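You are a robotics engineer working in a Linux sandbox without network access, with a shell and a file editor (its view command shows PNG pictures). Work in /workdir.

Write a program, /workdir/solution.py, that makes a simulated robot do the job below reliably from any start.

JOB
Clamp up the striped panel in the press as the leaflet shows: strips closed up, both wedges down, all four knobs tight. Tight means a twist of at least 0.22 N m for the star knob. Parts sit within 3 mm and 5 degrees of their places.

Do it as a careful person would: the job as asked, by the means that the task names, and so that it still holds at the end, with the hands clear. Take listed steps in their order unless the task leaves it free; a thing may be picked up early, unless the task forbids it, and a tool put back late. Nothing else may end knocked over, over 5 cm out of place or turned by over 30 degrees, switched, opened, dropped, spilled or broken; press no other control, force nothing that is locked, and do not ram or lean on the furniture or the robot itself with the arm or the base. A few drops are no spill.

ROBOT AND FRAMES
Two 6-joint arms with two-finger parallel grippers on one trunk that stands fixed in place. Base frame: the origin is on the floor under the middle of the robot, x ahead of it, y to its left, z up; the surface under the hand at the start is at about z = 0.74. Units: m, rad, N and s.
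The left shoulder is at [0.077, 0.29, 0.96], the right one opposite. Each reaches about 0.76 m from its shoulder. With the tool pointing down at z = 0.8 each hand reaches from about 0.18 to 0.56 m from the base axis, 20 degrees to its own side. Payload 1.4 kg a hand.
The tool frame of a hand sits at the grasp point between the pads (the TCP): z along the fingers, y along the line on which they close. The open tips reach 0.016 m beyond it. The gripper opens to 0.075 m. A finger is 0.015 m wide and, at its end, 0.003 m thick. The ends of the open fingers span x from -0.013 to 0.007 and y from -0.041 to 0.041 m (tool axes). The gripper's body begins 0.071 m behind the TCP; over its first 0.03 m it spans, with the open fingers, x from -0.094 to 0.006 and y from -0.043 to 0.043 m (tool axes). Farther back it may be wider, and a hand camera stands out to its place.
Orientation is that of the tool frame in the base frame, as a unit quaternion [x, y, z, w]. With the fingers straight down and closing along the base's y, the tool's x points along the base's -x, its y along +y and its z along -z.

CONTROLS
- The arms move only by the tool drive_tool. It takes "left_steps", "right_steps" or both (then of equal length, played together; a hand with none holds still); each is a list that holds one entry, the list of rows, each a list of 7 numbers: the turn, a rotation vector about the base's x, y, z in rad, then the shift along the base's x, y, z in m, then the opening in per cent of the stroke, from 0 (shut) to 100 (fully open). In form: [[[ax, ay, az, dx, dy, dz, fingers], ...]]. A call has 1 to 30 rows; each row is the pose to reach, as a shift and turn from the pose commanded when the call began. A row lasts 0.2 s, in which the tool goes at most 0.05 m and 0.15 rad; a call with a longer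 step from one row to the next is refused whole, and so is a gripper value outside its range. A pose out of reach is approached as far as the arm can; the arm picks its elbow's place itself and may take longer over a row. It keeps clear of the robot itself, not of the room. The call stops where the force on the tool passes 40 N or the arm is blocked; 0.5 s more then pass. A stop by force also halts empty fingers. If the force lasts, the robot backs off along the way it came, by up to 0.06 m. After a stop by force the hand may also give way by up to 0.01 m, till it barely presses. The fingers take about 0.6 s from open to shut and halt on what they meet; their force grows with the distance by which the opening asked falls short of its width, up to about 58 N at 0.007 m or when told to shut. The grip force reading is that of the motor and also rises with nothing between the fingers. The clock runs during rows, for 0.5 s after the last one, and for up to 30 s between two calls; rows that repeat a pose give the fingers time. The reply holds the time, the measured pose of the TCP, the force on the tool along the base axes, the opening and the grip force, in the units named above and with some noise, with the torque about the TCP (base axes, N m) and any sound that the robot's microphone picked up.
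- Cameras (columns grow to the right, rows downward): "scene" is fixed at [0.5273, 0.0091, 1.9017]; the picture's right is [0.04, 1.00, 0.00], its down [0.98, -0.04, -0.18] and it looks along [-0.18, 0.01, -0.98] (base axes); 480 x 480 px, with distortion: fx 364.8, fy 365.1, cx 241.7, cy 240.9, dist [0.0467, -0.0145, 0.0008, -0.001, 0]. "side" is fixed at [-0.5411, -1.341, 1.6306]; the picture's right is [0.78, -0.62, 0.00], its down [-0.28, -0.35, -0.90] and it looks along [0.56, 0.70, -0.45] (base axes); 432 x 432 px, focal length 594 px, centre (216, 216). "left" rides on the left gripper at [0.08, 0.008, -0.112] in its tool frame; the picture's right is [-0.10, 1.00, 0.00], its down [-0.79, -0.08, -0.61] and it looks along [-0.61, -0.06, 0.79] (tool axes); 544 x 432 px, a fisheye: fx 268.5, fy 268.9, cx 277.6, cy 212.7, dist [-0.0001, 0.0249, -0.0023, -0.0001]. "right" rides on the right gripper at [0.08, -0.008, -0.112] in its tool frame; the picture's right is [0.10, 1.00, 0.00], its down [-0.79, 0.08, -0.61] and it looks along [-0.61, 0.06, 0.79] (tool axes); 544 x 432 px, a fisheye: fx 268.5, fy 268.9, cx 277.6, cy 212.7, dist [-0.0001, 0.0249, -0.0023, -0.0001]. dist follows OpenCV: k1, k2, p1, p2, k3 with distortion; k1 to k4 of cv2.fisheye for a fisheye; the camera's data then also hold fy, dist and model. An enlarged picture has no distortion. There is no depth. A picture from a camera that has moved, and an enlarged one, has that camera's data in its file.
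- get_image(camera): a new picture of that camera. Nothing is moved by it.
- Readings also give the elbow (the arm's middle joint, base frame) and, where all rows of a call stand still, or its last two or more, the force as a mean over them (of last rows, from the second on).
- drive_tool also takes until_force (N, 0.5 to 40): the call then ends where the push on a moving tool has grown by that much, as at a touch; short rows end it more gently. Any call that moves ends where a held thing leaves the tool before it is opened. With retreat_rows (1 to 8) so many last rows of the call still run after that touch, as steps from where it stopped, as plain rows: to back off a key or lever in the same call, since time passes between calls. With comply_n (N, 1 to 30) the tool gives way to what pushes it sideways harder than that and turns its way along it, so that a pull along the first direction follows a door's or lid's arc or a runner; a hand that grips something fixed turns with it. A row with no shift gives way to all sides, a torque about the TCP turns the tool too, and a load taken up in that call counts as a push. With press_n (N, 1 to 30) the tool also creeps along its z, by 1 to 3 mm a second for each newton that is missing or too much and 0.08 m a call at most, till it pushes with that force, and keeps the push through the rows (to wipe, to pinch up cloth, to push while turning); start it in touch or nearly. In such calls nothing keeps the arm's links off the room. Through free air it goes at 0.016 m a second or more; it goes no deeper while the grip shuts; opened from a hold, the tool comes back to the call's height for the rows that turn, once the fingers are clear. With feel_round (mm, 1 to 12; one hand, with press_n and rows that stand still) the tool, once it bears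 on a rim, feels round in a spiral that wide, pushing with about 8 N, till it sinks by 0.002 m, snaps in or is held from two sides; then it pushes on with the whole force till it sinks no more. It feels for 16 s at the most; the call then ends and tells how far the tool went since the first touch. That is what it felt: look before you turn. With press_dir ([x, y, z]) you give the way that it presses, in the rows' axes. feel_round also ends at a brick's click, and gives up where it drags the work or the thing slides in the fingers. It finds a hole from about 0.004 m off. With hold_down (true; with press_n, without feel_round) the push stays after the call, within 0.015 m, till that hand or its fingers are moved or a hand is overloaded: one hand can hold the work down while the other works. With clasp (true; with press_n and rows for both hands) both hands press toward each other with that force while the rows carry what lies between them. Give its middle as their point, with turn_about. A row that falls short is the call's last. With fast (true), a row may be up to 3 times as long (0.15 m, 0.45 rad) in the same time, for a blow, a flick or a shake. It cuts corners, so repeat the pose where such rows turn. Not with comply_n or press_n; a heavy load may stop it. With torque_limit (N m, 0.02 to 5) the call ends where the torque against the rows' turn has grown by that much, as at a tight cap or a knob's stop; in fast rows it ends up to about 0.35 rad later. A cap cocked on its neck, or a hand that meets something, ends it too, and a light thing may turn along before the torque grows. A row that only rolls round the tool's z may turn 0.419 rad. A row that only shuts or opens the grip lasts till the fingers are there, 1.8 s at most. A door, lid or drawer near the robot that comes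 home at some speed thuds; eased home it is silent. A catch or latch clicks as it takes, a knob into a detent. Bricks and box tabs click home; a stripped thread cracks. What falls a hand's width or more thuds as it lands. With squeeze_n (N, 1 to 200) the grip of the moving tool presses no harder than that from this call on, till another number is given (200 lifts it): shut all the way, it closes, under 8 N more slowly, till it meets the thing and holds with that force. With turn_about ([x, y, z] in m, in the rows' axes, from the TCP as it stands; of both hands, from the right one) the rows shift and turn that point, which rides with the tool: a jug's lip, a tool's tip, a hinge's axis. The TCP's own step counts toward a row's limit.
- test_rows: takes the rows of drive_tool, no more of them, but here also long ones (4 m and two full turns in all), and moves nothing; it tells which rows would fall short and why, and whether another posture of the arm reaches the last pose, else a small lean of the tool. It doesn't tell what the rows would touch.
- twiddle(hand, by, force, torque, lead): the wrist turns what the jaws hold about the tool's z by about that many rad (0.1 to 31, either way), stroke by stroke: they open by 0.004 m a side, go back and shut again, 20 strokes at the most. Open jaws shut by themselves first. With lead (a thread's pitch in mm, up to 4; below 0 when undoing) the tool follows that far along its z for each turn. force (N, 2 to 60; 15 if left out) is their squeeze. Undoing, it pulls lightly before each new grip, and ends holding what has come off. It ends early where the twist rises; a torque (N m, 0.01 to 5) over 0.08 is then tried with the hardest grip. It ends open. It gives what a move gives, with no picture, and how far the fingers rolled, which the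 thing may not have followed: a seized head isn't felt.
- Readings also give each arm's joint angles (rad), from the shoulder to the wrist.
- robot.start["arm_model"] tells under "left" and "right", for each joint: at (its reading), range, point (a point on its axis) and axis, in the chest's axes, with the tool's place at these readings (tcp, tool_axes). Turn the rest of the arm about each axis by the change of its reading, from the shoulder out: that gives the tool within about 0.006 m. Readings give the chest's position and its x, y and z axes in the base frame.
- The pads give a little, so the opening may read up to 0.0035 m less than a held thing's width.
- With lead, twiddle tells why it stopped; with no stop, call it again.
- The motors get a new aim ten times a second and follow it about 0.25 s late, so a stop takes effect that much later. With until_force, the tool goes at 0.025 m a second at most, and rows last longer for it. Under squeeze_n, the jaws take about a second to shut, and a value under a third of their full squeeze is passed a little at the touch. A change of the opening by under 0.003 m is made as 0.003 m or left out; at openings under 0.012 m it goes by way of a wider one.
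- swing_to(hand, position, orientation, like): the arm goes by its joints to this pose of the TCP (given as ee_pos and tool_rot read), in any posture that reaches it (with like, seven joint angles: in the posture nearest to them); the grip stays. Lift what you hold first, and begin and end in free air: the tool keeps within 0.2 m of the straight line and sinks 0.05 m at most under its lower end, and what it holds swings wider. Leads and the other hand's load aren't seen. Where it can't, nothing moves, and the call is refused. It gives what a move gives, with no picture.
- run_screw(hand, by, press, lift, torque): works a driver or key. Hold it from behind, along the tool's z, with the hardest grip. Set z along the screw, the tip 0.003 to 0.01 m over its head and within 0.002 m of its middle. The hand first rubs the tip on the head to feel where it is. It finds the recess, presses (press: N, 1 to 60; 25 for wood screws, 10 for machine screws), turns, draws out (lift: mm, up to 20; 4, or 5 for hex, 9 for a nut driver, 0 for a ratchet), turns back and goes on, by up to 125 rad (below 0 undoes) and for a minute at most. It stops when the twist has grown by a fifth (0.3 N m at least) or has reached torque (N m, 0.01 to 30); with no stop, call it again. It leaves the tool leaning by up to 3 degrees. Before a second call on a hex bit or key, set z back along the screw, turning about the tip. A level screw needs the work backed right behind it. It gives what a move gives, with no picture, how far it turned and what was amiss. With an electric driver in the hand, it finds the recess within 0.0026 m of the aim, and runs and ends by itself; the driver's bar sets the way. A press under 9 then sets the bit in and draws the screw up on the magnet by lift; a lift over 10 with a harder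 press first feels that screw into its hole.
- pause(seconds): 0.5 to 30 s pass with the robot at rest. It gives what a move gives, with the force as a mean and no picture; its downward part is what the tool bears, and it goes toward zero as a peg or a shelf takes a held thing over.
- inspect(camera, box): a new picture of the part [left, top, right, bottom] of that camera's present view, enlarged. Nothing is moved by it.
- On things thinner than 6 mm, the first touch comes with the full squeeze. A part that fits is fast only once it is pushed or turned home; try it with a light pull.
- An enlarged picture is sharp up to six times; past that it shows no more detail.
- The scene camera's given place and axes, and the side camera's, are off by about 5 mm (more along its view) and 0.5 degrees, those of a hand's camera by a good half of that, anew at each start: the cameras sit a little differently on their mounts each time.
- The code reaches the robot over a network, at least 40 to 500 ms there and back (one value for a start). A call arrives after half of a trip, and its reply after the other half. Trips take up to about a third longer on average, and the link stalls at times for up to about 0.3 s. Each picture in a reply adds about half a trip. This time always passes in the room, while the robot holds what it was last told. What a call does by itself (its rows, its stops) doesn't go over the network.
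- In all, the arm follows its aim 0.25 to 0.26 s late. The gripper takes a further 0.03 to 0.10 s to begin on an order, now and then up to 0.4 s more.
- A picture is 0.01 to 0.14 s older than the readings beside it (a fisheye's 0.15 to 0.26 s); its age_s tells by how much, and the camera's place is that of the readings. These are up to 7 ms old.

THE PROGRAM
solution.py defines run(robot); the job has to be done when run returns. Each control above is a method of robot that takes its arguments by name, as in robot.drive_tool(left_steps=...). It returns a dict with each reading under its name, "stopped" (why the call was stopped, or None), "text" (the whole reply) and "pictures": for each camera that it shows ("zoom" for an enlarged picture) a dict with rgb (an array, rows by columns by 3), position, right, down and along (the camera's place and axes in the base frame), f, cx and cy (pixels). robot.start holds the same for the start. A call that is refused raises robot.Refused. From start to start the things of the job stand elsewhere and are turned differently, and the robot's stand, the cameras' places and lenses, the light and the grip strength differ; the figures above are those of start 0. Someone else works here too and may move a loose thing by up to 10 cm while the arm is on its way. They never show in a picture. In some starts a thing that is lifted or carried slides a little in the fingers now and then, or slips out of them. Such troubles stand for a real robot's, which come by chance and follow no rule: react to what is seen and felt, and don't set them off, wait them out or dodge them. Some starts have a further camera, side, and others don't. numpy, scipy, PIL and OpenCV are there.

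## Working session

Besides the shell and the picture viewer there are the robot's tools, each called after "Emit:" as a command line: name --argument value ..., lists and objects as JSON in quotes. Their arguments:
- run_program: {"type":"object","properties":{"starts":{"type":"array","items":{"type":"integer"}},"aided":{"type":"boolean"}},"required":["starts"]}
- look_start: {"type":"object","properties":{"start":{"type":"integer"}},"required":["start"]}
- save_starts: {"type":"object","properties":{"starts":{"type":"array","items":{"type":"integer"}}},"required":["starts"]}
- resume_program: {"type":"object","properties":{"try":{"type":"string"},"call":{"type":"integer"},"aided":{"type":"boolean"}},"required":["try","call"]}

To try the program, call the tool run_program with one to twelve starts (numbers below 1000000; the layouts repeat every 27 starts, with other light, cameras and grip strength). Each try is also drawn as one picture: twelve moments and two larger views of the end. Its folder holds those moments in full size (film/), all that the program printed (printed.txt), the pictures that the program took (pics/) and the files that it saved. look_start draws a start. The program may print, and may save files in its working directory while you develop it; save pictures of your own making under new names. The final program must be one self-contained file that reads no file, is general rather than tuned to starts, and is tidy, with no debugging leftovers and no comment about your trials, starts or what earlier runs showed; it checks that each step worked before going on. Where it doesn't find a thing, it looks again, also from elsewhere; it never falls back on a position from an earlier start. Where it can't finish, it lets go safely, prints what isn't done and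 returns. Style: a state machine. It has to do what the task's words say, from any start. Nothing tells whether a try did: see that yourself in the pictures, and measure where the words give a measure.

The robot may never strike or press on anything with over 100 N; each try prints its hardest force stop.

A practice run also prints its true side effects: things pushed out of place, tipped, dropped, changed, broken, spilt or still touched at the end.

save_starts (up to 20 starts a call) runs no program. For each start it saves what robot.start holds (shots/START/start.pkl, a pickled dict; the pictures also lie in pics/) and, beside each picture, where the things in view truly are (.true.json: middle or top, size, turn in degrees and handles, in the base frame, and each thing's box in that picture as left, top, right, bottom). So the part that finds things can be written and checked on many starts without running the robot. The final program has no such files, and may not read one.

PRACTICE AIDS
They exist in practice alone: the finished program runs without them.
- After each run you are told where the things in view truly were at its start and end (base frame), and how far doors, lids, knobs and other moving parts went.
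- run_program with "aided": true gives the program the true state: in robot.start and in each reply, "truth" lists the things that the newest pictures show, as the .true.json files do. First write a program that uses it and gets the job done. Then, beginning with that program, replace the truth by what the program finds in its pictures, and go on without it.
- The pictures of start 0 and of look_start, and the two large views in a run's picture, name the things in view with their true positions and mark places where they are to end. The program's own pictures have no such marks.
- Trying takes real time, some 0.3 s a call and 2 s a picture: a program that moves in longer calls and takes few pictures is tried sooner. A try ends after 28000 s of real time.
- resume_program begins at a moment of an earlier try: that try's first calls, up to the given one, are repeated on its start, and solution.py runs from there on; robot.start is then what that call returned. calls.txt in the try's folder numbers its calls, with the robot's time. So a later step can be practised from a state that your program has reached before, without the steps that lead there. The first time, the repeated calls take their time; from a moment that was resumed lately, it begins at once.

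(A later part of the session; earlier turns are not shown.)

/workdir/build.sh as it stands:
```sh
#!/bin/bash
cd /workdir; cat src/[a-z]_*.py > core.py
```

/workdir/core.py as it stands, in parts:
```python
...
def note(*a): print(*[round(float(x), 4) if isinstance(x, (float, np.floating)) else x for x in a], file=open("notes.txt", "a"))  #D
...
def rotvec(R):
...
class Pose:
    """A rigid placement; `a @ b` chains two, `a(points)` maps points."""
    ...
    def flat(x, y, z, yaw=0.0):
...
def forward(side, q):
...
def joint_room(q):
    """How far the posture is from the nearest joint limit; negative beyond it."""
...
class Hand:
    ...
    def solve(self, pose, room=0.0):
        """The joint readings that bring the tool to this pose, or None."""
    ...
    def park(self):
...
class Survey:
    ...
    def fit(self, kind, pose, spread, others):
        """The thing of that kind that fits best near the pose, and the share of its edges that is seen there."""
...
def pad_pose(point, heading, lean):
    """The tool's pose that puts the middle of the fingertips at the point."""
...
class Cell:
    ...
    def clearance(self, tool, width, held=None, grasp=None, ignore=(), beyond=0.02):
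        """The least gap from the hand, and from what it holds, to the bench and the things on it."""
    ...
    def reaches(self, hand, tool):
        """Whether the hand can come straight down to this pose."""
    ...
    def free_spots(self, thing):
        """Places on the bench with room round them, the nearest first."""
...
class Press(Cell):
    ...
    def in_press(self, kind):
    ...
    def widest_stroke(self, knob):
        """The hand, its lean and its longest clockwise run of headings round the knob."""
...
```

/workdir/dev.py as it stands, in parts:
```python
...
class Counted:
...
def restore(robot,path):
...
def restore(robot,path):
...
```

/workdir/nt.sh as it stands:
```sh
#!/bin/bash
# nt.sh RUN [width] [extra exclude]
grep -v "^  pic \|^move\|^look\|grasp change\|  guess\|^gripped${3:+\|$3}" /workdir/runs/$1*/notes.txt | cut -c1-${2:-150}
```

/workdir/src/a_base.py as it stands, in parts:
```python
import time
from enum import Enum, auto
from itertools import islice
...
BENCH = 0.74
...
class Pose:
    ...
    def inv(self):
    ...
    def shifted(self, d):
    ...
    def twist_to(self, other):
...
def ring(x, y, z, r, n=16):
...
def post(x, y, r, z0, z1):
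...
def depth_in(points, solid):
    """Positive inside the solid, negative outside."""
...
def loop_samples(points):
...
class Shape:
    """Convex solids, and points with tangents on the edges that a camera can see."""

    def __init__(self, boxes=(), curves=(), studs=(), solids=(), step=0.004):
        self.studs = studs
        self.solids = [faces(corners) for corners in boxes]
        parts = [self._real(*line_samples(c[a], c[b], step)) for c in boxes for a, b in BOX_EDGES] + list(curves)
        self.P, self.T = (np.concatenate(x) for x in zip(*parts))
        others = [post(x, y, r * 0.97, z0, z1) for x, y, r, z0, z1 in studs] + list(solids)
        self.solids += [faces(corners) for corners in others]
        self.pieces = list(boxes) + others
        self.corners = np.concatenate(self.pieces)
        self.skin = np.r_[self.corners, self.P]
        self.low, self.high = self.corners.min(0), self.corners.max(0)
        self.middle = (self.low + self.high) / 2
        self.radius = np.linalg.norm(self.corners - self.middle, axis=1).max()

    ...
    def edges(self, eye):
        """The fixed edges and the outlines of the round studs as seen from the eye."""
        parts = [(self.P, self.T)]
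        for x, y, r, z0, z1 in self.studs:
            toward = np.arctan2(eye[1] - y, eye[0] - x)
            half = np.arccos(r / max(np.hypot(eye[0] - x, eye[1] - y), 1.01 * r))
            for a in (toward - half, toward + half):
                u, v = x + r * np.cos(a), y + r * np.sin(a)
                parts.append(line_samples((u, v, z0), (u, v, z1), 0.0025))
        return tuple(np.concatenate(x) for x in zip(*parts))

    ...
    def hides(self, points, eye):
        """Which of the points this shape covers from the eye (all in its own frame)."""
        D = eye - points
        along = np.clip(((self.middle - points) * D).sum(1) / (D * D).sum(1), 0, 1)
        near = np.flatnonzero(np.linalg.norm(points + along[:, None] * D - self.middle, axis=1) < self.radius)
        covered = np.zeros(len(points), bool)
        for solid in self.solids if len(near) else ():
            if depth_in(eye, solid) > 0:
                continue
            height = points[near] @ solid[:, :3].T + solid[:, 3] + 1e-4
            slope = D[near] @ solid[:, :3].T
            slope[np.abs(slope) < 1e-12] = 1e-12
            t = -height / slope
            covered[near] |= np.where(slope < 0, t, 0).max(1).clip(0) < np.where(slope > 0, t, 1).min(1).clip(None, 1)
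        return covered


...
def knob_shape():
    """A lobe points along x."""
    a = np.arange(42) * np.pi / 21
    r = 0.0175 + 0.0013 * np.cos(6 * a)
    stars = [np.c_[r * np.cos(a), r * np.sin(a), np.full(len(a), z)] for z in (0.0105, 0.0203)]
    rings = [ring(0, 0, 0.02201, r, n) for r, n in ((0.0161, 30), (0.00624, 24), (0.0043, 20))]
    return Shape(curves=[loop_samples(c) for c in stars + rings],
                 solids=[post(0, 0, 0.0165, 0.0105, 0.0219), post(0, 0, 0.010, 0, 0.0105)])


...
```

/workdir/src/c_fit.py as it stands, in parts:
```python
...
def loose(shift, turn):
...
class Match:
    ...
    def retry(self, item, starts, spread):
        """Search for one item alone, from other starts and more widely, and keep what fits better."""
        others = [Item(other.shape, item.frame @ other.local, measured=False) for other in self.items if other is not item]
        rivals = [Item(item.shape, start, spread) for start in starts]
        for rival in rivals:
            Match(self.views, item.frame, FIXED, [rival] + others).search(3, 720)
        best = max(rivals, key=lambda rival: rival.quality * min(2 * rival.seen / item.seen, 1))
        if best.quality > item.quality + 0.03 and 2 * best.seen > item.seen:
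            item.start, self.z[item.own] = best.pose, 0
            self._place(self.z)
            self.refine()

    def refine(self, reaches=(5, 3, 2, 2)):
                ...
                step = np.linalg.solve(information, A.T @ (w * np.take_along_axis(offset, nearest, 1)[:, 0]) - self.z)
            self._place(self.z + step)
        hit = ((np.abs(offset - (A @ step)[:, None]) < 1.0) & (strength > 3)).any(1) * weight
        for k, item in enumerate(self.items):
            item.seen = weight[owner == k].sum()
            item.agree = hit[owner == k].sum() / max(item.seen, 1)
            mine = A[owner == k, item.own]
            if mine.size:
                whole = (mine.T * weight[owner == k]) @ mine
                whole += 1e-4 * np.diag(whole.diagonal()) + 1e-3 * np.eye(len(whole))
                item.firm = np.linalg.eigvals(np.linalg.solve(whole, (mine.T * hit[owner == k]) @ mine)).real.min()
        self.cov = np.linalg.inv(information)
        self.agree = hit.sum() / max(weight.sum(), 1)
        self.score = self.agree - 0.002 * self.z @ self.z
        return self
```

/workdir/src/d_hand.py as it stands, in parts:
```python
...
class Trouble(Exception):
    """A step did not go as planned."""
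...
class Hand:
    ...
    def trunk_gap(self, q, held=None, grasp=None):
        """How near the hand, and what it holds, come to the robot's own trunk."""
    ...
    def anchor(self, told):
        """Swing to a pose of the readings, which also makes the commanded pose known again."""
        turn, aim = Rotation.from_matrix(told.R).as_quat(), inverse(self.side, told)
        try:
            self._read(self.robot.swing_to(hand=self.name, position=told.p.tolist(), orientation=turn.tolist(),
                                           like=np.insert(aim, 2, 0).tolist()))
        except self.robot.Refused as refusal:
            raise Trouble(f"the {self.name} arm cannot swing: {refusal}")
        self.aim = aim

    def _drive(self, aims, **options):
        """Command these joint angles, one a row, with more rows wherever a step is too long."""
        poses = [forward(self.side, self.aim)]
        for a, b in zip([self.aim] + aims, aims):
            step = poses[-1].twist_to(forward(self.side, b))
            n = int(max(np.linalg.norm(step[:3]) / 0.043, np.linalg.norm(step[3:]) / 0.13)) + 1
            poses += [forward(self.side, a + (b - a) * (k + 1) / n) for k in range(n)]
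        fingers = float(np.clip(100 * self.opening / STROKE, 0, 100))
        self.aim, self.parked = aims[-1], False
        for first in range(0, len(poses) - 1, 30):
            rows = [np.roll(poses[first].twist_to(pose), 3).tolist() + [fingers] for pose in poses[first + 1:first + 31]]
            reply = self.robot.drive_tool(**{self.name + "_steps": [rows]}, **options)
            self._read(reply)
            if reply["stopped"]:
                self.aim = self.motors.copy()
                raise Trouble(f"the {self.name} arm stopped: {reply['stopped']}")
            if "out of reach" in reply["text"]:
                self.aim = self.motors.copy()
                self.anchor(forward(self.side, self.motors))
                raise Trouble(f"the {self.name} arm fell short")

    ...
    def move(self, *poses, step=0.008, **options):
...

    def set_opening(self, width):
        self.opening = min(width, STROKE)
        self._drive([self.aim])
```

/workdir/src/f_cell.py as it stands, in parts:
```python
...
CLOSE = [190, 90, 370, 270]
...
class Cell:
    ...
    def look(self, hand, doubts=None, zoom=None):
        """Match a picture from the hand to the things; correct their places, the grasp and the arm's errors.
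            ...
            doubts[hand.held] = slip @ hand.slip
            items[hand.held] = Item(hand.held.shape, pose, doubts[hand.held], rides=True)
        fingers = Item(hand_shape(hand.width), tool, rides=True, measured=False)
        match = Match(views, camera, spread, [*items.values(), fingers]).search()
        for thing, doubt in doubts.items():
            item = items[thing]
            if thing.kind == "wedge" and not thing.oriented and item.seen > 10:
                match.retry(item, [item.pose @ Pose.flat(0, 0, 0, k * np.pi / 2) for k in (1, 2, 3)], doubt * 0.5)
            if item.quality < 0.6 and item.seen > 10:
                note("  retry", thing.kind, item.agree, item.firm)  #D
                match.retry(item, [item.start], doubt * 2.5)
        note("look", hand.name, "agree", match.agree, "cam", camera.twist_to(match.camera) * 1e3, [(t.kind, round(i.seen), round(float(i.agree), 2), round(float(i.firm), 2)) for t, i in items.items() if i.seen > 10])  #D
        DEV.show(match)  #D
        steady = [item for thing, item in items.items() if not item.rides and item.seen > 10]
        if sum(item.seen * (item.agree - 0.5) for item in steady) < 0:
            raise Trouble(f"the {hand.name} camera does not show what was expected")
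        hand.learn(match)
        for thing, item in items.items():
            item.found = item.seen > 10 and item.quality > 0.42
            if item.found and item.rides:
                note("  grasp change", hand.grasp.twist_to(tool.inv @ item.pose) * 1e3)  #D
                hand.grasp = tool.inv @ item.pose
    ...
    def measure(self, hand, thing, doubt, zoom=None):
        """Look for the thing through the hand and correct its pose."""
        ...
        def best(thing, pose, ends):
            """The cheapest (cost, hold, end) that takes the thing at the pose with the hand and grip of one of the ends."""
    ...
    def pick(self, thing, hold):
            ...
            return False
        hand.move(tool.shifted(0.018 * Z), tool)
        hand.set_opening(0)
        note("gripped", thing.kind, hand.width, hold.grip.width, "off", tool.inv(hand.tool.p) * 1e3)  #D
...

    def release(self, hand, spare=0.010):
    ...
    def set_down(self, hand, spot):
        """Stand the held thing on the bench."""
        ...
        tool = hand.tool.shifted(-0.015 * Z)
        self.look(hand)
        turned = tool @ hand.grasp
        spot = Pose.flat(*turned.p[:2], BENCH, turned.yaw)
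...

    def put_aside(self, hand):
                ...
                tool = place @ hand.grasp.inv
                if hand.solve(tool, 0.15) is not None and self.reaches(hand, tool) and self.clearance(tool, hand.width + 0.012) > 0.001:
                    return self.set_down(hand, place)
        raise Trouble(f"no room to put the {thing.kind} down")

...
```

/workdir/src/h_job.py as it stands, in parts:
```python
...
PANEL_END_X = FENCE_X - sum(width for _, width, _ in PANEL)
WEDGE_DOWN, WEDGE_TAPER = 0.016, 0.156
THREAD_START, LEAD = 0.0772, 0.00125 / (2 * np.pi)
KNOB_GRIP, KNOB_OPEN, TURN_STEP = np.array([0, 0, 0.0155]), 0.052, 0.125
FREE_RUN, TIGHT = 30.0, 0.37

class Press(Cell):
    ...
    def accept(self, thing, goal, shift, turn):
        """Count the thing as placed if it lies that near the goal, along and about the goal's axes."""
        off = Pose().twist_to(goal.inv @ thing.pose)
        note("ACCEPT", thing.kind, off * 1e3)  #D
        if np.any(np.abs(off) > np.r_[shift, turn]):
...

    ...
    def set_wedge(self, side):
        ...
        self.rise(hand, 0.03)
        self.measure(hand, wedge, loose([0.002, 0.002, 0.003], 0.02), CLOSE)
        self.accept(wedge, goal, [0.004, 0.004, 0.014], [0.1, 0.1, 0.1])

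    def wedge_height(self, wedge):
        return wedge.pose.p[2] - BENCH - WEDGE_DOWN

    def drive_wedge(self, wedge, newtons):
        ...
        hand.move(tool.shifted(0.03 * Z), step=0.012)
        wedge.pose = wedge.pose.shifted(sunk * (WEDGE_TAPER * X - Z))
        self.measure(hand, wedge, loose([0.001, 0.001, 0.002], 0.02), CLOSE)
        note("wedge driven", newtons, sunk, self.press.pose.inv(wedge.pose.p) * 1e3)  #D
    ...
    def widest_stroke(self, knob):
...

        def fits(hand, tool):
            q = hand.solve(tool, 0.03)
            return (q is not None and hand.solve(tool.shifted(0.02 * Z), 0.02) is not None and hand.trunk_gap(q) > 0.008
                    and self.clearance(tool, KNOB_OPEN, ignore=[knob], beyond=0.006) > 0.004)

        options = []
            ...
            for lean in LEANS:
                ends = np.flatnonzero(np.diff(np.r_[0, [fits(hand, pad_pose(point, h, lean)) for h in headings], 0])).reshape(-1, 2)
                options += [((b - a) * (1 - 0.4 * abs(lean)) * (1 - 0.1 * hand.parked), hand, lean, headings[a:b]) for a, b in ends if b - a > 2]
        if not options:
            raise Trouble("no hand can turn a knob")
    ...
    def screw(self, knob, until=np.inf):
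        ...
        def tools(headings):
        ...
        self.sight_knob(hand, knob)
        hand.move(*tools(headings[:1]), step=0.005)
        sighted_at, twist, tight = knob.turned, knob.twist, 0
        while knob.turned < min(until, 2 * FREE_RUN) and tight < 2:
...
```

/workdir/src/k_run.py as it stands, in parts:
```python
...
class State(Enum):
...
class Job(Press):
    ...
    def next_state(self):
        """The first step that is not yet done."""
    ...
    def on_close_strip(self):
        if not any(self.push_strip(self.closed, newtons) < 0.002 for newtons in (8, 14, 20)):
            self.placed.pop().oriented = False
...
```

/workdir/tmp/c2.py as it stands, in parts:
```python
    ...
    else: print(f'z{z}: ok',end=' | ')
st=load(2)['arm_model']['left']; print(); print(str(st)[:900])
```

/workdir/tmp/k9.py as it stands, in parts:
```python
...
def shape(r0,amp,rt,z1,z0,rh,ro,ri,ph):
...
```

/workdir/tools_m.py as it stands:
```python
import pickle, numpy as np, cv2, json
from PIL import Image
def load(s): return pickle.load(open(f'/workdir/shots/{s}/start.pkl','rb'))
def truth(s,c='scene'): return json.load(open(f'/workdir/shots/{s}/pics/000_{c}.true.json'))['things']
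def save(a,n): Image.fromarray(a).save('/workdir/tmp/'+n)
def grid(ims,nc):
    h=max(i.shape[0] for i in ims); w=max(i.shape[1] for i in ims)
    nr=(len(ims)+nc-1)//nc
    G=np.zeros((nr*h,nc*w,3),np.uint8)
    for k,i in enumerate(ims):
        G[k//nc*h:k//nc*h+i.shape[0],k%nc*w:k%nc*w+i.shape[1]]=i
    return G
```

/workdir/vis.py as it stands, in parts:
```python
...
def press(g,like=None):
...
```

```bash
cd /workdir; cat > tmp/off.py <<'E'
import sys; sys.path.insert(0,'/workdir')
from dev import *
import core; core.note=print
class Fake:
    start=load(0); Refused=Exception
def ck(path): return restore(Fake(),path)
E
cat > tmp/g1.py <<'E'
from off import *
job=ck('031_start3/ck_296.pkl'); hand=job.hands[1]; thing=hand.held
print(hand.grasp.p,rotvec(hand.grasp.R),hand.width,(hand.tool@hand.grasp).p,(hand.tool@hand.grasp).tilt)
for spot in islice(job.free_spots(thing),2):
    for k in range(0,24,3):
        tool=spot@Pose.flat(0,0,0,k*np.pi/12)@hand.grasp.inv
        print(spot.p,joint_room(hand.solve(tool,-1)),job.reaches(hand,tool),job.clearance(tool,hand.width+.012))
E
cd tmp; python g1.py; grep "^look\|pic" ../runs/031*/notes.txt | tail -4
```

```text
[ 0.   -0.    0.02] [-0.64 -2.35  0.24] 0.0342 [ 0.64 -0.07  0.84] 0.009819563338875284
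[ 0.62 -0.2   0.74] 0.8530034516392566 True -0.009764637815366774
[ 0.62 -0.2   0.74] 1.051453598514703 True 0.0003344175102395486
[ 0.62 -0.2   0.74] 0.6678771100573428 True 0.0003344175102395486
[ 0.62 -0.2   0.74] -1.0 False 0.0003344175102395486
[ 0.62 -0.2   0.74] -1.0 False 0.0003344175102395486
[ 0.62 -0.2   0.74] -1.0 False -0.023214743233586386
[ 0.62 -0.2   0.74] -1.0 False -0.002487786660505843
[ 0.62 -0.2   0.74] -1.0 False -0.00962802811035715
[ 0.57 -0.2   0.74] 1.0185724274151036 True -0.009485780195309403
[ 0.57 -0.2   0.74] 1.1098766452365618 True 0.0003344175102395486
[ 0.57 -0.2   0.74] 0.8248962262767094 True 0.0003344175102395486
[ 0.57 -0.2   0.74] -1.0 False 0.0003344175102395486
[ 0.57 -0.2   0.74] -1.0 False 0.0003344175102395486
[ 0.57 -0.2   0.74] -1.0 False 0.0003344175102395486
[ 0.57 -0.2   0.74] -1.0 False -0.010433982635456165
[ 0.57 -0.2   0.74] 0.20610421050283212 True -0.009431531097790428
  pic 63
pick knob seen off [ 1.37  1.28  0.    0.    0.   -0.  ] 0.5
look right agree 0.7889 cam [ 0.31  1.66  0.64  0.65  0.35 -0.88] [('press', 106, 0.78, 0.0), ('bar', 87, 0.64, 0.01), ('bar', 106, 0.78, 0.7), ('wide walnut', 18, 1.0, 0.0), ('narrow walnut', 61, 0.9, 0.02), ('wide ash', 84, 1.0, 1.0), ('narrow ash', 43, 1.0, 1.0), ('knob', 112, 0.59, 0.0)]
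  pic 64
```

```bash
cd /workdir; grep -n "gripped" runs/031*/notes.txt | cut -c1-120; grep -A12 "FETCH knob" runs/031*/notes.txt | cut -c1-200; python -c "
import cv2
a=cv2.imread('runs/031_start3/m064.jpg'); b=cv2.imread('runs/031_start3/m063.jpg'); print(a.shape,b.shape)
import numpy as np
cv2.imwrite('tmp/v.jpg',np.hstack([cv2.resize(b[100:450,230:580],(648,648)),a[:648,816:]]))"
```

```text
112:gripped wide ash 0.0355 0.036 off [0.16 0.95 1.21]
140:gripped narrow walnut 0.0272 0.028 off [0.23 0.27 1.87]
171:gripped narrow ash 0.0253 0.026 off [ 0.2   0.09 -0.66]
198:gripped wide walnut 0.0354 0.036 off [ 1.35 -0.39  0.98]
228:gripped narrow ash 0.0253 0.026 off [0.32 0.28 0.86]
255:gripped narrow walnut 0.0272 0.028 off [ 0.23 -0.28  0.99]
283:gripped wide ash 0.0355 0.036 off [-0.6   0.05  0.22]
311:gripped wedge 0.0262 0.027 off [1.46 0.55 2.05]
325:gripped wedge 0.0292 0.03 off [2.17 0.77 2.06]
344:gripped wedge 0.0262 0.027 off [3.93 0.02 1.35]
357:gripped wedge 0.0291 0.03 off [-1.01  1.6  -0.87]
416:gripped bar 0.0257 0.026 off [2.41 0.96 2.09]
446:gripped bar 0.0257 0.026 off [-0.3   0.05  0.24]
484:gripped knob 0.0342 0.035 off [4.95 0.33 2.03]
FETCH knob right lean 0.72  cost 0.0 0.0 [ 0.7  -0.4   0.74] direct
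move right 24 dq [ 0.51 -5.14 11.78 -7.71  2.11  1.47] dp [-0.46  0.13 -0.23] F [-3.1  1.7  1.7] [-0.01  0.02 -0.03] w 0.0507
  retry knob 0.592 0.4139
look right agree 0.592 cam [-0.07 -0.05  0.1  -0.08 -0.11  0.  ] [('knob', 125, 0.59, 0.41)]
  pic 63
pick knob seen off [ 1.37  1.28  0.    0.    0.   -0.  ] 0.5
move right 6 dq [-0.77 -0.86 16.5  -4.26 -2.01  2.71] dp [-3.33  0.54 -4.97] F [-5.3  0.4  1.8] [-0.06  0.07 -0.01] w 0.0507
gripped knob 0.0342 0.035 off [4.95 0.33 2.03]
move right 17 dq [  2.02  11.76 -20.67   7.69   1.11   1.07] dp [ 1.63  1.85 -0.31] F [0.6 0.2 1.4] [0.01 0.08 0.  ] w 0.0342
  retry knob 0.5893 0.0
look right agree 0.7889 cam [ 0.31  1.66  0.64  0.65  0.35 -0.88] [('press', 106, 0.78, 0.0), ('bar', 87, 0.64, 0.01), ('bar', 106, 0.78, 0.7), ('wide walnut', 18, 1.0, 0.0), ('narrow walnut', 61, 0.9
  pic 64
TROUBLE the knob is not seen in the fingers
(816, 1632, 3) (648, 816, 3)
```

View /workdir/tmp/v.jpg

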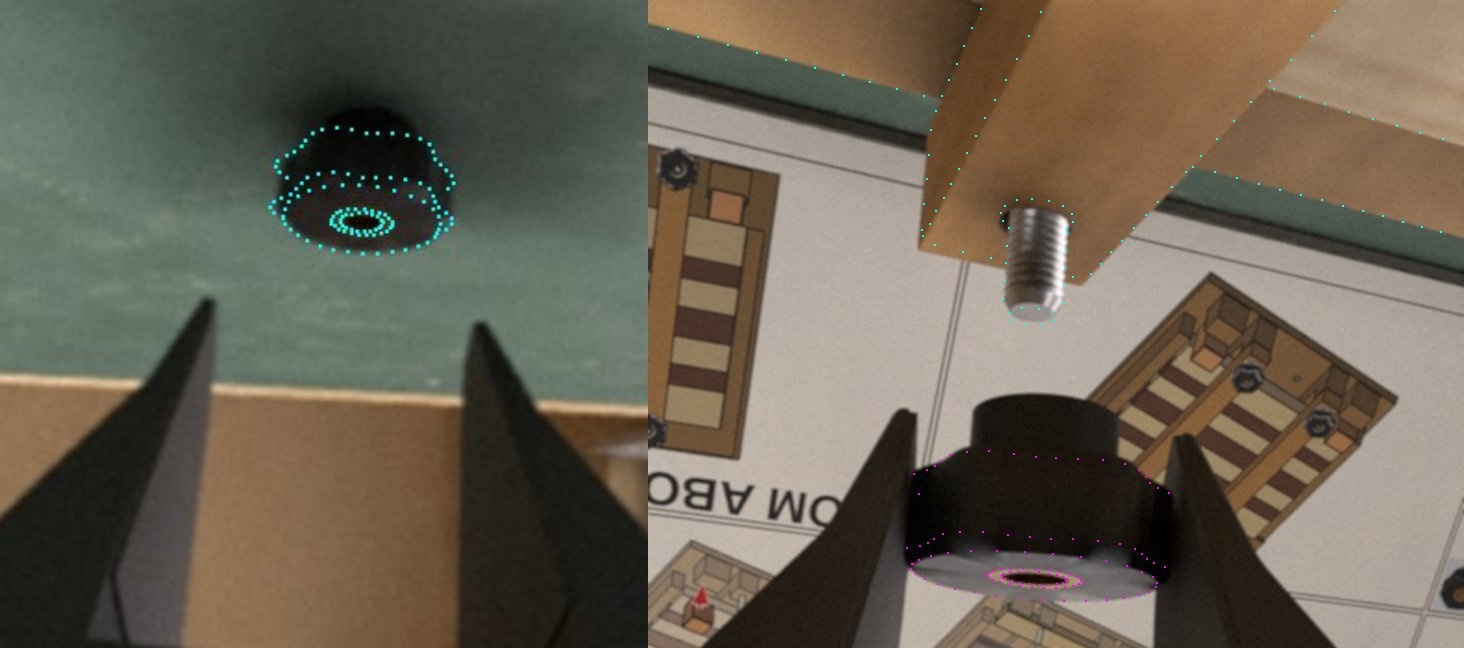

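```bash
cd /workdir; python - <<'E'
def sub(f,*pairs):
    s=open(f).read()
    for a,b in pairs:
        assert a in s,(f,a)
        s=s.replace(a,b)
    open(f,'w').write(s)
open('tmp/sub.py','w').write('''def sub(f,*pairs):
    f='/workdir/src/'+f; s=open(f).read()
    for a,b in pairs:
        assert a in s,(f,a)
        s=s.replace(a,b)
    open(f,'w').write(s)
''')
sub('src/a_base.py',('''    return Shape(curves=[loop_samples(c) for c in stars + rings],
                 solids=[post(0, 0, 0.0165, 0.0105, 0.0219), post(0, 0, 0.010, 0, 0.0105)])''','''    return Shape(curves=[loop_samples(c) for c in stars + rings + [ring(0, 0, 0, 0.010, 32)]],
                 studs=[(0, 0, 0.010, 0, 0.0105)], solids=[post(0, 0, 0.0165, 0.0105, 0.0219)])'''))
sub('src/c_fit.py',('''                whole = (mine.T * weight[owner == k]) @ mine
                whole += 1e-4 * np.diag(whole.diagonal()) + 1e-3 * np.eye(len(whole))
                item.firm = np.linalg.eigvals(np.linalg.solve(whole, (mine.T * hit[owner == k]) @ mine)).real.min()''',
'''                whole, met = ((mine.T * w[owner == k]) @ mine + np.eye(mine.shape[1]) for w in (weight, hit))
                item.firm = np.linalg.eigvals(np.linalg.solve(whole, met)).real.min()'''),
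("if best.quality > item.quality + 0.03 and 2 * best.seen > item.seen:","if best.quality > item.quality + 0.03 and best.agree > item.agree + 0.03 and 2 * best.seen > item.seen:"))
sub('src/f_cell.py',("if item.quality < 0.6 and item.seen > 10:","if item.seen > 10 and (item.agree < 0.55 or item.firm < 0.25):"),
("item.found = item.seen > 10 and item.quality > 0.42","item.found = item.seen > 10 and item.agree > 0.45"),
("        hand.move(tool.shifted(0.018 * Z), tool)\n","        hand.move(tool.shifted(0.02 * Z), tool.shifted(0.008 * Z))\n        hand.arrive(tool, tool.shifted(0.008 * Z))\n"),
('''        self.look(hand)
        turned = tool''','''        with suppress(Trouble):
            self.look(hand)
        turned = tool'''),
('''self.clearance(tool, hand.width + 0.012) > 0.001:
                    return self.set_down(hand, place)
        raise Trouble(f"no room to put the {thing.kind} down")''','''self.clearance(tool.shifted(0.005 * Z), hand.width + 0.012) > 0.002:
                    return self.set_down(hand, place)
        drop = next(h for h in np.arange(0, 0.5, 0.002) if self.clearance(hand.tool.shifted(-h * Z), hand.width, thing, hand.grasp) < 0.001)
        hand.move(hand.tool.shifted(-drop * Z), learn=0)
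        self.release(hand)'''))
sub('src/a_base.py',("from enum","from contextlib import suppress\nfrom enum"))
sub('src/d_hand.py',('''    def set_opening(''','''    def arrive(self, pose, last):
        """Go on to the pose, allowing for the miss at the last one; near full stretch the arm follows loosely."""
        for _ in range(2):
            miss = self.tool.p - last.p
            last = pose.shifted(-miss * np.clip(np.linalg.norm(miss) / 0.002 - 0.6, 0, 0.8))
            self.move(last if self.solve(last, -0.04) is not None else pose, step=0.004)
            if np.linalg.norm(self.tool.p - pose.p) < 0.0025:
                return

    def set_opening('''))
sub('src/h_job.py',("        off = Pose().twist_to(goal.inv @ thing.pose)\n","        top = Pose(thing.shape.high[2] * Z)\n        off = top.twist_to(goal.inv @ thing.pose @ top)\n"),
("return wedge.pose.p[2] - BENCH - WEDGE_DOWN","return wedge.pose(wedge.shape.high * Z)[2] - wedge.shape.high[2] - BENCH - WEDGE_DOWN"),
('''        wedge.pose = wedge.pose.shifted(sunk * (WEDGE_TAPER * X - Z))
        self.measure(hand, wedge, loose([0.001, 0.001, 0.002], 0.02), CLOSE)''','''        press, level = self.press.pose, WEDGE_DOWN + self.wedge_height(wedge) - sunk
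        wedge.pose = press @ Pose((PANEL_END_X - 0.0135, press.inv(top)[1], level))
        self.measure(hand, wedge, loose([0.0006, 0.001, 0.002], [0.015, 0.005, 0.015]), CLOSE)'''),
("WEDGE_DOWN, WEDGE_TAPER = 0.016, 0.156","WEDGE_DOWN = 0.016"),
("loose([0.002, 0.002, 0.003], 0.02), CLOSE)","loose([0.0015, 0.0015, 0.004], 0.02), CLOSE)"))
sub('src/k_run.py',("newtons) < 0.002 for","newtons) < 0.0025 for"))
E
./build.sh; cat > solution.py <<'E'
import sys; sys.path.insert(0,'/workdir')
from dev import *
def run(robot):
    f='/workdir/tmp/resume.txt'
    if os.path.exists(f):
        path,*state=open(f).read().split(); os.remove(f); job=restore(robot,path); job.troubles=[]
        job.run(State[state[0]] if state else job.next_state())
    else: Job(Counted(robot)).run()
E
echo 031_start3/ck_286.pkl > tmp/resume.txt; sed -n '284,289p' runs/031*/calls.txt | cut -c1-100
```

```text
284 576.1 s drive_tool
285 577.6 s drive_tool
286 578.0 s get_image
287 584.1 s drive_tool
288 584.6 s get_image
289 586.7 s drive_tool
```

Emit:
resume_program --try "031_start3" --call 286 --aided true

```text
start 3: the program ran to its end; ended at 1288 s after 337 calls; force stops 0; side effects: none; picture: runs/032_start3/film.png
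truly, at the start (base frame, m): wide ash strip middle [0.475, 0.296, 0.749], turned 0.0 degrees; narrow walnut strip middle [0.465, 0.482, 0.749], turned 175.0 degrees; narrow ash strip middle [0.489, -0.21, 0.749], turned 0.0 degrees; wide walnut strip middle [0.475, -0.271, 0.749], turned -1.0 degrees; narrow ash strip middle [0.482, 0.235, 0.749], turned 0.0 degrees; narrow walnut strip middle [0.45, 0.16, 0.749], turned -1.0 degrees; wide ash strip middle [0.475, 0.419, 0.749], turned -180.0 degrees; press wedge middle [0.706, -0.332, 0.763], turned 164.0 degrees; oak clamping bar middle [0.485, -0.336, 0.75], turned -90.0 degrees; press wedge middle [0.635, -0.465, 0.763], turned -31.0 degrees; oak clamping bar middle [0.485, -0.394, 0.75], turned -90.0 degrees; star knob middle [0.314, -0.353, 0.751], turned 82.0 degrees; star knob middle [0.422, -0.491, 0.751], turned -149.0 degrees; star knob middle [0.334, -0.455, 0.751], turned -92.0 degrees; star knob middle [0.692, -0.403, 0.751], turned -127.0 degrees; model divider middle [0.395, -0.623, 0.8], turned -90.0 degrees
truly, at the end (base frame, m): wide ash strip middle [0.605, -0.02, 0.781], turned -90.0 degrees; narrow walnut strip middle [0.478, -0.02, 0.781], turned 90.0 degrees; narrow ash strip middle [0.554, -0.02, 0.781], turned 90.0 degrees; wide walnut strip middle [0.527, -0.021, 0.781], turned 90.0 degrees; narrow ash strip middle [0.5, -0.019, 0.781], turned -90.0 degrees; narrow walnut strip middle [0.577, -0.021, 0.781], turned -90.0 degrees; wide ash strip middle [0.45, -0.02, 0.781], turned 90.0 degrees; press wedge middle [0.418, 0.079, 0.776], turned -90.0 degrees; oak clamping bar middle [0.515, 0.035, 0.8], turned -90.0 degrees; press wedge middle [0.418, -0.121, 0.777], turned -90.0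 degrees; oak clamping bar middle [0.516, -0.075, 0.8], turned -90.0 degrees; star knob middle [0.394, 0.035, 0.822], turned -164.0 degrees; star knob middle [0.636, 0.035, 0.826], turned -33.0 degrees; star knob middle [0.394, -0.075, 0.822], turned 33.0 degrees; star knob middle [0.636, -0.075, 0.828], turned -111.0 degrees; model divider middle [0.395, -0.623, 0.8], turned -90.0 degrees
not done: the left camera does not show what was expected
```

```bash
cd /workdir; ./nt.sh 032 110 | awk '/^  twist/{printf "%s:%s ",$2,$3; t=1; next}{if(t)print ""; t=0; print}' | cut -c1-260
```

```text
STATE START_KNOB 286 578.0
FETCH knob right lean 0.72  cost 0.0 0.0 [ 0.7  -0.4   0.74] direct
pick knob seen off [1.62 0.47 0.   0.   0.   0.  ] 0.57
  retry knob 0.6471 0.0599
  sunk 0.704 [-2.9 -1.3  2.7]
  sunk 6.6085 [ 0.8 -0.3  5.2]
  retry knob 0.6861 0.2474
  seen 6.2817
ACCEPT knob [ 0.48  0.04  0.48  2.6   1.61 -0.  ]
STATE START_KNOB 307 607.6
FETCH knob right lean 0.84  cost 0.0 0.0785 [ 0.43 -0.49  0.74] direct
pick knob seen off [0.79 0.17 0.   0.   0.   0.  ] 0.66
  sunk 8.305 [-5.6 -2.1  1.7]
  seen 6.5972
ACCEPT knob [ 0.66  0.04  0.66 -0.07 -2.78 -0.  ]
STATE START_KNOB 326 636.9
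FETCH knob right lean 0.15  cost 0.0 0.0 [ 0.34 -0.45  0.74] direct
pick knob seen off [ 0.87 -0.08  0.    0.    0.    0.  ] 0.51
  sunk 1.1355 [ 0.3 -0.7  5.6]
  sunk 6.1191 [-0.3 -1.5  2.5]
  seen 6.4083
ACCEPT knob [ 0.25 -0.23  0.47  4.84 -1.95  0.  ]
STATE START_KNOB 346 668.1
FETCH knob right lean 0.15  cost 0.0 0.0 [ 0.32 -0.35  0.74] direct
  retry knob 0.5368 0.3959
pick knob seen off [-0.5  -0.43  0.    0.    0.    0.  ] 0.47
  sunk 6.5928 [-1.7 -0.6  2.9]
  retry knob 0.6194 0.2244
  seen 6.2103
  retry knob 0.1295 0.044
ACCEPT knob [ 0.66  0.11 -0.36  1.32 -3.1   0.  ]
STATE RUN_DOWN 362 693.2
STROKES [(29.1, 'right', 0.15, 31), (27.9, 'left', 0.0, 31)]
knob turned 0.0 seen higher by 0.2319
3.74:0.05 7.48:0.05 11.23:0.07 14.98:0.01 
knob turned 14.9764 seen higher by 0.6154
18.71:0.06 22.46:0.06 26.2:-0.0 29.95:0.04 
knob turned 29.9463 seen higher by 0.3935
30.32:0.02 
knob turned 30.3196 seen higher by 0.4669
STATE RUN_DOWN 424 863.0
STROKES [(31.0, 'right', 0.0, 31), (29.1, 'right', 0.15, 31)]
knob turned 0.0 seen higher by 0.4053
3.74:0.04 7.49:0.09 11.24:0.02 14.99:0.08 
knob turned 14.9886 seen higher by 0.3809
18.73:0.03 22.48:0.02 26.23:0.02 29.98:0.05 
knob turned 29.9794 seen higher by 0.3727
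30.35:0.06 
knob turned 30.3546 seen higher by 0.65
STATE RUN_DOWN 486 1029.8
STROKES [(8.5, 'left', 0.93, 15), (7.8, 'left', 0.84, 13)]
knob turned 0.0 seen higher by 0.3558
1.75:0.16 
CALL 497 drive_tool ['left hand out of reach, approached as far as the arm can: row 1 (row 1: the arm is stret
TROUBLE the left arm fell short
STATE RECOVER 498 1063.4
STATE SURVEY 501 1065.1
SURVEY [('press', 0), ('leaflet', 0), ('stranger', 0), ('stranger', 0)]
STATE RUN_DOWN 513 1074.9
STROKES [(8.5, 'left', 0.93, 15), (7.8, 'left', 0.84, 13)]
knob turned 1.7493 seen higher by 0.7744
3.49:0.12 5.24:0.1 
CALL 525 drive_tool ['left hand out of reach, approached as far as the arm can: row 1 (row 1: the arm is stret
TROUBLE the left arm fell short
STATE RECOVER 526 1116.7
STATE SURVEY 528 1116.7
SURVEY [('press', 0), ('leaflet', 0), ('stranger', 0), ('stranger', 0)]
STATE RUN_DOWN 540 1126.8
STROKES [(8.5, 'left', 0.93, 15), (7.8, 'left', 0.84, 13)]
knob turned 5.2357 seen higher by 0.7195
6.99:0.15 
CALL 548 drive_tool ['left hand out of reach, approached as far as the arm can: row 1 (row 1: the arm is stret
TROUBLE the left arm fell short
STATE RECOVER 549 1155.9
STATE SURVEY 552 1157.6
SURVEY [('press', 0), ('leaflet', 0), ('stranger', 0), ('stranger', 0)]
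STATE RUN_DOWN 564 1167.2
STROKES [(8.5, 'left', 0.93, 15), (7.8, 'left', 0.84, 13)]
  retry knob 0.4541 0.4448
knob turned 6.9865 seen higher by 0.4394
8.72:0.13 
CALL 572 drive_tool ['left hand out of reach, approached as far as the arm can: row 1 (row 1: the arm is stret
TROUBLE the left arm fell short
STATE RECOVER 573 1196.7
STATE SURVEY 575 1196.7
SURVEY [('press', 0), ('leaflet', 0), ('stranger', 0), ('stranger', 0)]
STATE RUN_DOWN 587 1206.9
STROKES [(8.5, 'left', 0.93, 15), (7.8, 'left', 0.84, 13)]
  retry knob 0.4684 0.0308
knob turned 8.7243 seen higher by 0.4536
10.47:0.12 12.22:0.17 
CALL 599 drive_tool ['left hand out of reach, approached as far as the arm can: row 1 (row 1: the arm is stret
TROUBLE the left arm fell short
STATE RECOVER 600 1247.0
STATE SURVEY 603 1248.7
SURVEY [('press', 0), ('leaflet', 0), ('stranger', 0), ('stranger', 0)]
STATE RUN_DOWN 615 1258.3
STROKES [(8.5, 'left', 0.93, 15), (7.8, 'left', 0.84, 13)]
  retry knob 0.3517 0.2634
TROUBLE the left camera does not show what was expected
STATE GIVE_UP 619 1276.1
```

```bash
cd /workdir; grep -B4 "^CALL 497" runs/032*/notes.txt | cut -c1-420; cat > tmp/g1.py <<'E'
from off import *
job=ck('032_start3/ck_486.pkl'); knob=job.in_press('knob')[1]
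hand,lean,hs=job.widest_stroke(knob)
for h in hs[::2]: print(h,hand.solve(pad_pose(knob.pose(KNOB_GRIP),h,lean),-1))
print(hand.lead*1e3)
E
cd tmp; python g1.py
```

```text
knob turned 0.0 seen higher by 0.3558
move left 4 dq [ 1.68 -0.77 14.12 -2.26  1.69  0.48] dp [-2.25  0.58 -4.08] F [-0.9  1.7  0.1] [ 0.01  0.08 -0.04] w 0.0525
move left 17 dq [ 1.01  9.98 -8.86 18.95  8.64 -5.82] dp [-2.16  1.44 -5.33] F [-12.7   2.7   0.9] [ 0.02 -0.3   0.07] w 0.0333
  twist 1.75 0.16 0.01 [-12.7   2.7   0.9]
CALL 497 drive_tool ['left hand out of reach, approached as far as the arm can: row 1 (row 1: the arm is stretched; short by 0.0 m and 0.052 rad)']
STROKES [(8.5, 'left', 0.93, 15), (7.8, 'left', 0.84, 13)]
0.4552863097677343 [0.59 1.28 0.51 0.73 2.32 0.81]
0.20528630976773432 [0.56 1.05 1.01 0.29 2.15 0.53]
-0.04471369023226568 [0.51 0.96 1.21 0.07 1.93 0.3 ]
-0.2947136902322657 [ 0.46  0.92  1.3  -0.03  1.7   0.11]
-0.5447136902322657 [ 0.41  0.91  1.31 -0.04  1.45 -0.08]
-0.7947136902322657 [ 0.36  0.95  1.23  0.05  1.22 -0.27]
-1.0447136902322658 [ 0.31  1.03  1.05  0.24  1.   -0.49]
-1.2947136902322658 [ 0.28  1.23  0.64  0.63  0.81 -0.76]
[[ -5.01 -14.33 -10.12 -10.23  -9.84  -6.45]
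 [  3.58  16.32   7.08  11.48   8.29   7.07]]
```

```bash
cd /workdir; cp solution.py tmp/main_dev.py; cat > solution.py <<'E'
import sys,re; sys.path.insert(0,'/workdir')
from dev import *
def run(robot):
    job=Job(Counted(robot)); h=job.hands[0]; h.park()
    for q5 in (1.57,1.2,0.81,2.32):
      for pitch in (0.9,0.5):
        Q=[]
        for q3 in np.arange(0.9,0.28,-0.03):
            q2=1.23+(0.64-q3)*.49
            Q.append(np.array([.28,q2,q3,pitch-q2-q3+np.pi/2,q5,-.76]))
        p0=forward(1,h.aim)
        rows=[np.roll(p0.twist_to(forward(1,q)),3).tolist()+[100] for q in Q]
        r=robot.test_rows(left_steps=[rows])
        note(q5,pitch,r['text'][:330].replace('\n',' '))
    note(robot.start['arm_model']['left'])
E
```

```text
(no output)
```

Emit:
run_program --starts '[3]' --aided true

```text
start 3: the program ran to its end; ended at 3 s after 9 calls; force stops 0; side effects: none; picture: runs/033_start3/film.png
truly, at the start (base frame, m): wide ash strip middle [0.475, 0.296, 0.749], turned 0.0 degrees; narrow walnut strip middle [0.465, 0.482, 0.749], turned 175.0 degrees; narrow ash strip middle [0.489, -0.21, 0.749], turned 0.0 degrees; wide walnut strip middle [0.475, -0.271, 0.749], turned -1.0 degrees; narrow ash strip middle [0.482, 0.235, 0.749], turned 0.0 degrees; narrow walnut strip middle [0.45, 0.16, 0.749], turned -1.0 degrees; wide ash strip middle [0.475, 0.419, 0.749], turned -180.0 degrees; press wedge middle [0.706, -0.332, 0.763], turned 164.0 degrees; oak clamping bar middle [0.485, -0.336, 0.75], turned -90.0 degrees; press wedge middle [0.635, -0.465, 0.763], turned -31.0 degrees; oak clamping bar middle [0.485, -0.394, 0.75], turned -90.0 degrees; star knob middle [0.314, -0.353, 0.751], turned 82.0 degrees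; star knob middle [0.422, -0.491, 0.751], turned -149.0 degrees; star knob middle [0.334, -0.455, 0.751], turned -92.0 degrees; star knob middle [0.692, -0.403, 0.751], turned -127.0 degrees; model divider middle [0.395, -0.623, 0.8], turned -90.0 degrees
truly, at the end (base frame, m): wide ash strip middle [0.475, 0.296, 0.749], turned 0.0 degrees; narrow walnut strip middle [0.465, 0.482, 0.749], turned 175.0 degrees; narrow ash strip middle [0.489, -0.21, 0.749], turned 0.0 degrees; wide walnut strip middle [0.475, -0.271, 0.749], turned -1.0 degrees; narrow ash strip middle [0.482, 0.235, 0.749], turned 0.0 degrees; narrow walnut strip middle [0.45, 0.16, 0.749], turned -1.0 degrees; wide ash strip middle [0.475, 0.419, 0.749], turned -180.0 degrees; press wedge middle [0.706, -0.332, 0.763], turned 164.0 degrees; oak clamping bar middle [0.485, -0.336, 0.75], turned -90.0 degrees; press wedge middle [0.635, -0.465, 0.763], turned -31.0 degrees; oak clamping bar middle [0.485, -0.394, 0.75], turned -90.0 degrees; star knob middle [0.314, -0.353, 0.751], turned 82.0 degrees; star knob middle [0.422, -0.491, 0.751], turned -149.0 degrees; star knob middle [0.334, -0.455, 0.751], turned -92.0 degrees; star knob middle [0.692, -0.403, 0.751], turned -127.0 degrees; model divider middle [0.395, -0.623, 0.8], turned -90.0 degrees
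```

```bash
cd /workdir; cat runs/033*/notes.txt | cut -c1-330 | head -8;  grep -o "'range': [^]]*]" runs/033*/notes.txt | tr '\n' ' '
```

```text
1.57 0.9 every row is in reach
1.57 0.5 every row is in reach
1.2 0.9 every row is in reach
1.2 0.5 every row is in reach
0.81 0.9 every row is in reach
0.81 0.5 every row is in reach
2.32 0.9 every row is in reach
2.32 0.5 every row is in reach
'range': [[-2.58309, 3.01942] 
```

```bash
cd /workdir; cp tmp/main_dev.py solution.py; cd tmp; python - <<'E'
from sub import sub
sub('d_hand.py',('''                self.aim = self.motors.copy()
                self.anchor(forward(self.side, self.motors))
                raise Trouble(f"the {self.name} arm fell short")''','''                self.anchor(poses[first:first + 31][-1])
        self.aim = aims[-1]'''),
("        self.aim, self.parked = aims[-1], False\n","        self.parked = False\n"),
('''        except self.robot.Refused as refusal:
''','''        except self.robot.Refused as refusal:
            self.aim = self.motors.copy()
'''))
sub('a_base.py',('''    """Convex solids, and points with tangents on the edges that a camera can see."""

    def __init__(self, boxes=(), curves=(), studs=(), solids=(), step=0.004):
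        self.studs = studs''','''    """Convex solids, and points with tangents on the edges that a camera can see; rims show only in outline."""

    def __init__(self, boxes=(), curves=(), studs=(), solids=(), rims=(), step=0.004):
        self.studs, self.rims = studs, rims'''),
('''        parts = [(self.P, self.T)]
''','''        parts = [(self.P, self.T)]
        for P, T in self.rims:
            outline = ~self.hides(P, 2 * P - eye)
            parts.append((P[outline], T[outline]))
'''),
("            if depth_in(eye, solid) > 0:","            if np.any(depth_in(eye, solid) > 0):"),
("self.skin = np.r_[self.corners, self.P]","self.skin = np.concatenate([self.corners, self.P] + [P for P, _ in rims])"),
('''    rings = [ring(0, 0, 0.02201, r, n) for r, n in ((0.0161, 30), (0.00624, 24), (0.0043, 20))]
    return Shape(curves=[loop_samples(c) for c in stars + rings + [ring(0, 0, 0, 0.010, 32)]],
''','''    return Shape(curves=[loop_samples(ring(0, 0, 0.02201, r, n)) for r, n in ((0.00624, 24), (0.0043, 20))],
                 rims=[loop_samples(c) for c in stars + [ring(0, 0, 0.02201, 0.0161, 30), ring(0, 0, 0, 0.010, 32)]],
'''))
sub('h_job.py',('''            q = hand.solve(tool, 0.03)
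            return (q is not None and hand.solve(tool.shifted(0.02 * Z), 0.02) is not None and hand.trunk_gap(q) > 0.008
''','''            q = hand.solve(tool, 0.03)
            return (q is not None and q[2] > BENT and hand.solve(tool.shifted(0.02 * Z), 0.02) is not None and hand.trunk_gap(q) > 0.008
'''),
("FREE_RUN, TIGHT = 30.0, 0.37","FREE_RUN, TIGHT, BENT = 30.0, 0.37, 0.75"),
('''        hand.move(*tools(headings[:1]), step=0.005)
''','''        first = tools(headings[:1])[0]
        hand.move(first.shifted(0.008 * Z), step=0.005)
        hand.arrive(first, first.shifted(0.008 * Z))
'''))
E
cd ..; ./build.sh; cat > tmp/g2.py <<'E'
from off import *
core.note=lambda *a:None
job=ck('032_start3/ck_486.pkl'); P0=job.press.pose; rel={t:P0.inv@t.pose for t in job.placed+[job.press]}
job.things=list(rel)
for x in (.415,.465,.515,.565):
  for y in (-.07,-.02,.03,.08):
    P=Pose.flat(x,y,BENCH)
    for t in rel: t.pose=P@rel[t]
    out=[]
    for knob in job.in_press('knob'):
        knob.stud=knob.pose.p
        try: hand,lean,hs=job.widest_stroke(knob); out.append(f"{hand.name[0]}{lean} {len(hs)}")
        except Trouble: out.append('FAIL')
    print(x,y,out)
E
cd tmp; python g2.py; python -c "
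import pickle;pp=pickle.load(open('/workdir/tmp/presspos.pkl','rb'))
print({s:(round(.415+.05*round((pp[s][0]-.415)/.05),3),round(-.07+.05*round((pp[s][1]+.07)/.05),2)) for s in range(27)})"
```

```text
0.415 -0.07 ['r0.3 24', 'r0.72 19', 'r0.0 31', 'r0.0 31']
0.415 -0.02 ['r0.45 20', 'l0.6 19', 'r0.0 31', 'r0.0 31']
0.415 0.03 ['r0.6 18', 'l0.45 22', 'r0.0 31', 'r0.0 31']
0.415 0.08 ['l0.6 18', 'l0.15 31', 'r0.0 31', 'r0.15 31']
0.465 -0.07 ['r0.72 19', 'r0.93 17', 'r0.0 31', 'r0.0 31']
0.465 -0.02 ['r0.72 17', 'l0.84 17', 'r0.0 31', 'r0.0 31']
0.465 0.03 ['r0.93 17', 'l0.84 19', 'r0.0 31', 'r0.15 31']
0.465 0.08 ['l0.93 17', 'l0.6 19', 'r0.0 31', 'l0.0 31']
0.515 -0.07 ['r0.93 16', 'r0.93 12', 'r0.0 31', 'r0.0 31']
0.515 -0.02 ['r0.93 15', 'l0.93 13', 'r0.0 31', 'r0.15 31']
0.515 0.03 ['r0.93 13', 'l0.93 15', 'r0.0 31', 'l0.0 31']
0.515 0.08 ['l0.93 13', 'l0.93 17', 'r0.15 31', 'l0.0 31']
0.565 -0.07 ['r0.93 11', 'l1.05 5', 'r0.0 31', 'r0.15 31']
0.565 -0.02 ['r0.93 9', 'l0.93 7', 'r0.0 31', 'l0.15 31']
0.565 0.03 ['r1.05 5', 'l0.93 10', 'r0.15 31', 'l0.0 31']
0.565 0.08 ['l0.93 5', 'l0.93 12', 'l0.15 31', 'l0.0 31']
{0: (0.465, -0.02), 1: (0.465, -0.02), 2: (0.415, -0.02), 3: (0.515, -0.02), 4: (0.465, 0.03), 5: (0.465, -0.07), 6: (0.515, -0.02), 7: (0.415, -0.02), 8: (0.465, -0.02), 9: (0.465, -0.07), 10: (0.415, 0.08), 11: (0.515, 0.08), 12: (0.515, 0.03), 13: (0.415, -0.02), 14: (0.565, 0.08), 15: (0.465, 0.08), 16: (0.565, -0.07), 17: (0.465, -0.07), 18: (0.465, 0.08), 19: (0.515, -0.07), 20: (0.515, -0.02), 21: (0.415, 0.03), 22: (0.465, 0.03), 23: (0.415, 0.03), 24: (0.515, -0.02), 25: (0.515, -0.02), 26: (0.515, 0.03)}
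```

```bash
cd /workdir/tmp; python - <<'E'
from sub import sub
sub('h_job.py',("FREE_RUN, TIGHT, BENT = 30.0, 0.37, 0.75","FREE_RUN, TIGHT = 30.0, 0.37"),
('''        def fits(hand, tool):
            q = hand.solve(tool, 0.03)
            return (q is not None and q[2] > BENT and hand.solve(tool.shifted(0.02 * Z), 0.02) is not None and hand.trunk_gap(q) > 0.008
                    and self.clearance(tool, KNOB_OPEN, ignore=[knob], beyond=0.006) > 0.004)
''','''        def elbow(hand, tool):
            """The elbow's bend at that pose, or 0 where the hand does not fit."""
            q = hand.solve(tool, 0.03)
            fits = (q is not None and hand.solve(tool.shifted(0.02 * Z), 0.02) is not None and hand.trunk_gap(q) > 0.008
                    and self.clearance(tool, KNOB_OPEN, ignore=[knob], beyond=0.006) > 0.004)
            return q[2] if fits else 0
'''),
('''                ends = np.flatnonzero(np.diff(np.r_[0, [fits(hand, pad_pose(point, h, lean)) for h in headings], 0])).reshape(-1, 2)
                options += [((b - a) * (1 - 0.4 * abs(lean)) * (1 - 0.1 * hand.parked), hand, lean, headings[a:b]) for a, b in ends if b - a > 2]
''','''                bends = np.array([elbow(hand, pad_pose(point, heading, lean)) for heading in headings])
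                for least, worth in ((0.75, 1), (0.6, 0.65), (0.45, 0.3)):
                    ends = np.flatnonzero(np.diff(np.r_[0, bends > least, 0])).reshape(-1, 2)
                    worth *= (1 - 0.4 * abs(lean)) * (1 - 0.1 * hand.parked)
                    options += [((b - a - 1) * worth, hand, lean, headings[a:b]) for a, b in ends if b - a > 2]
'''))
E
cd ..; ./build.sh; echo 032_start3/ck_486.pkl > tmp/resume.txt
```

```text
(no output)
```

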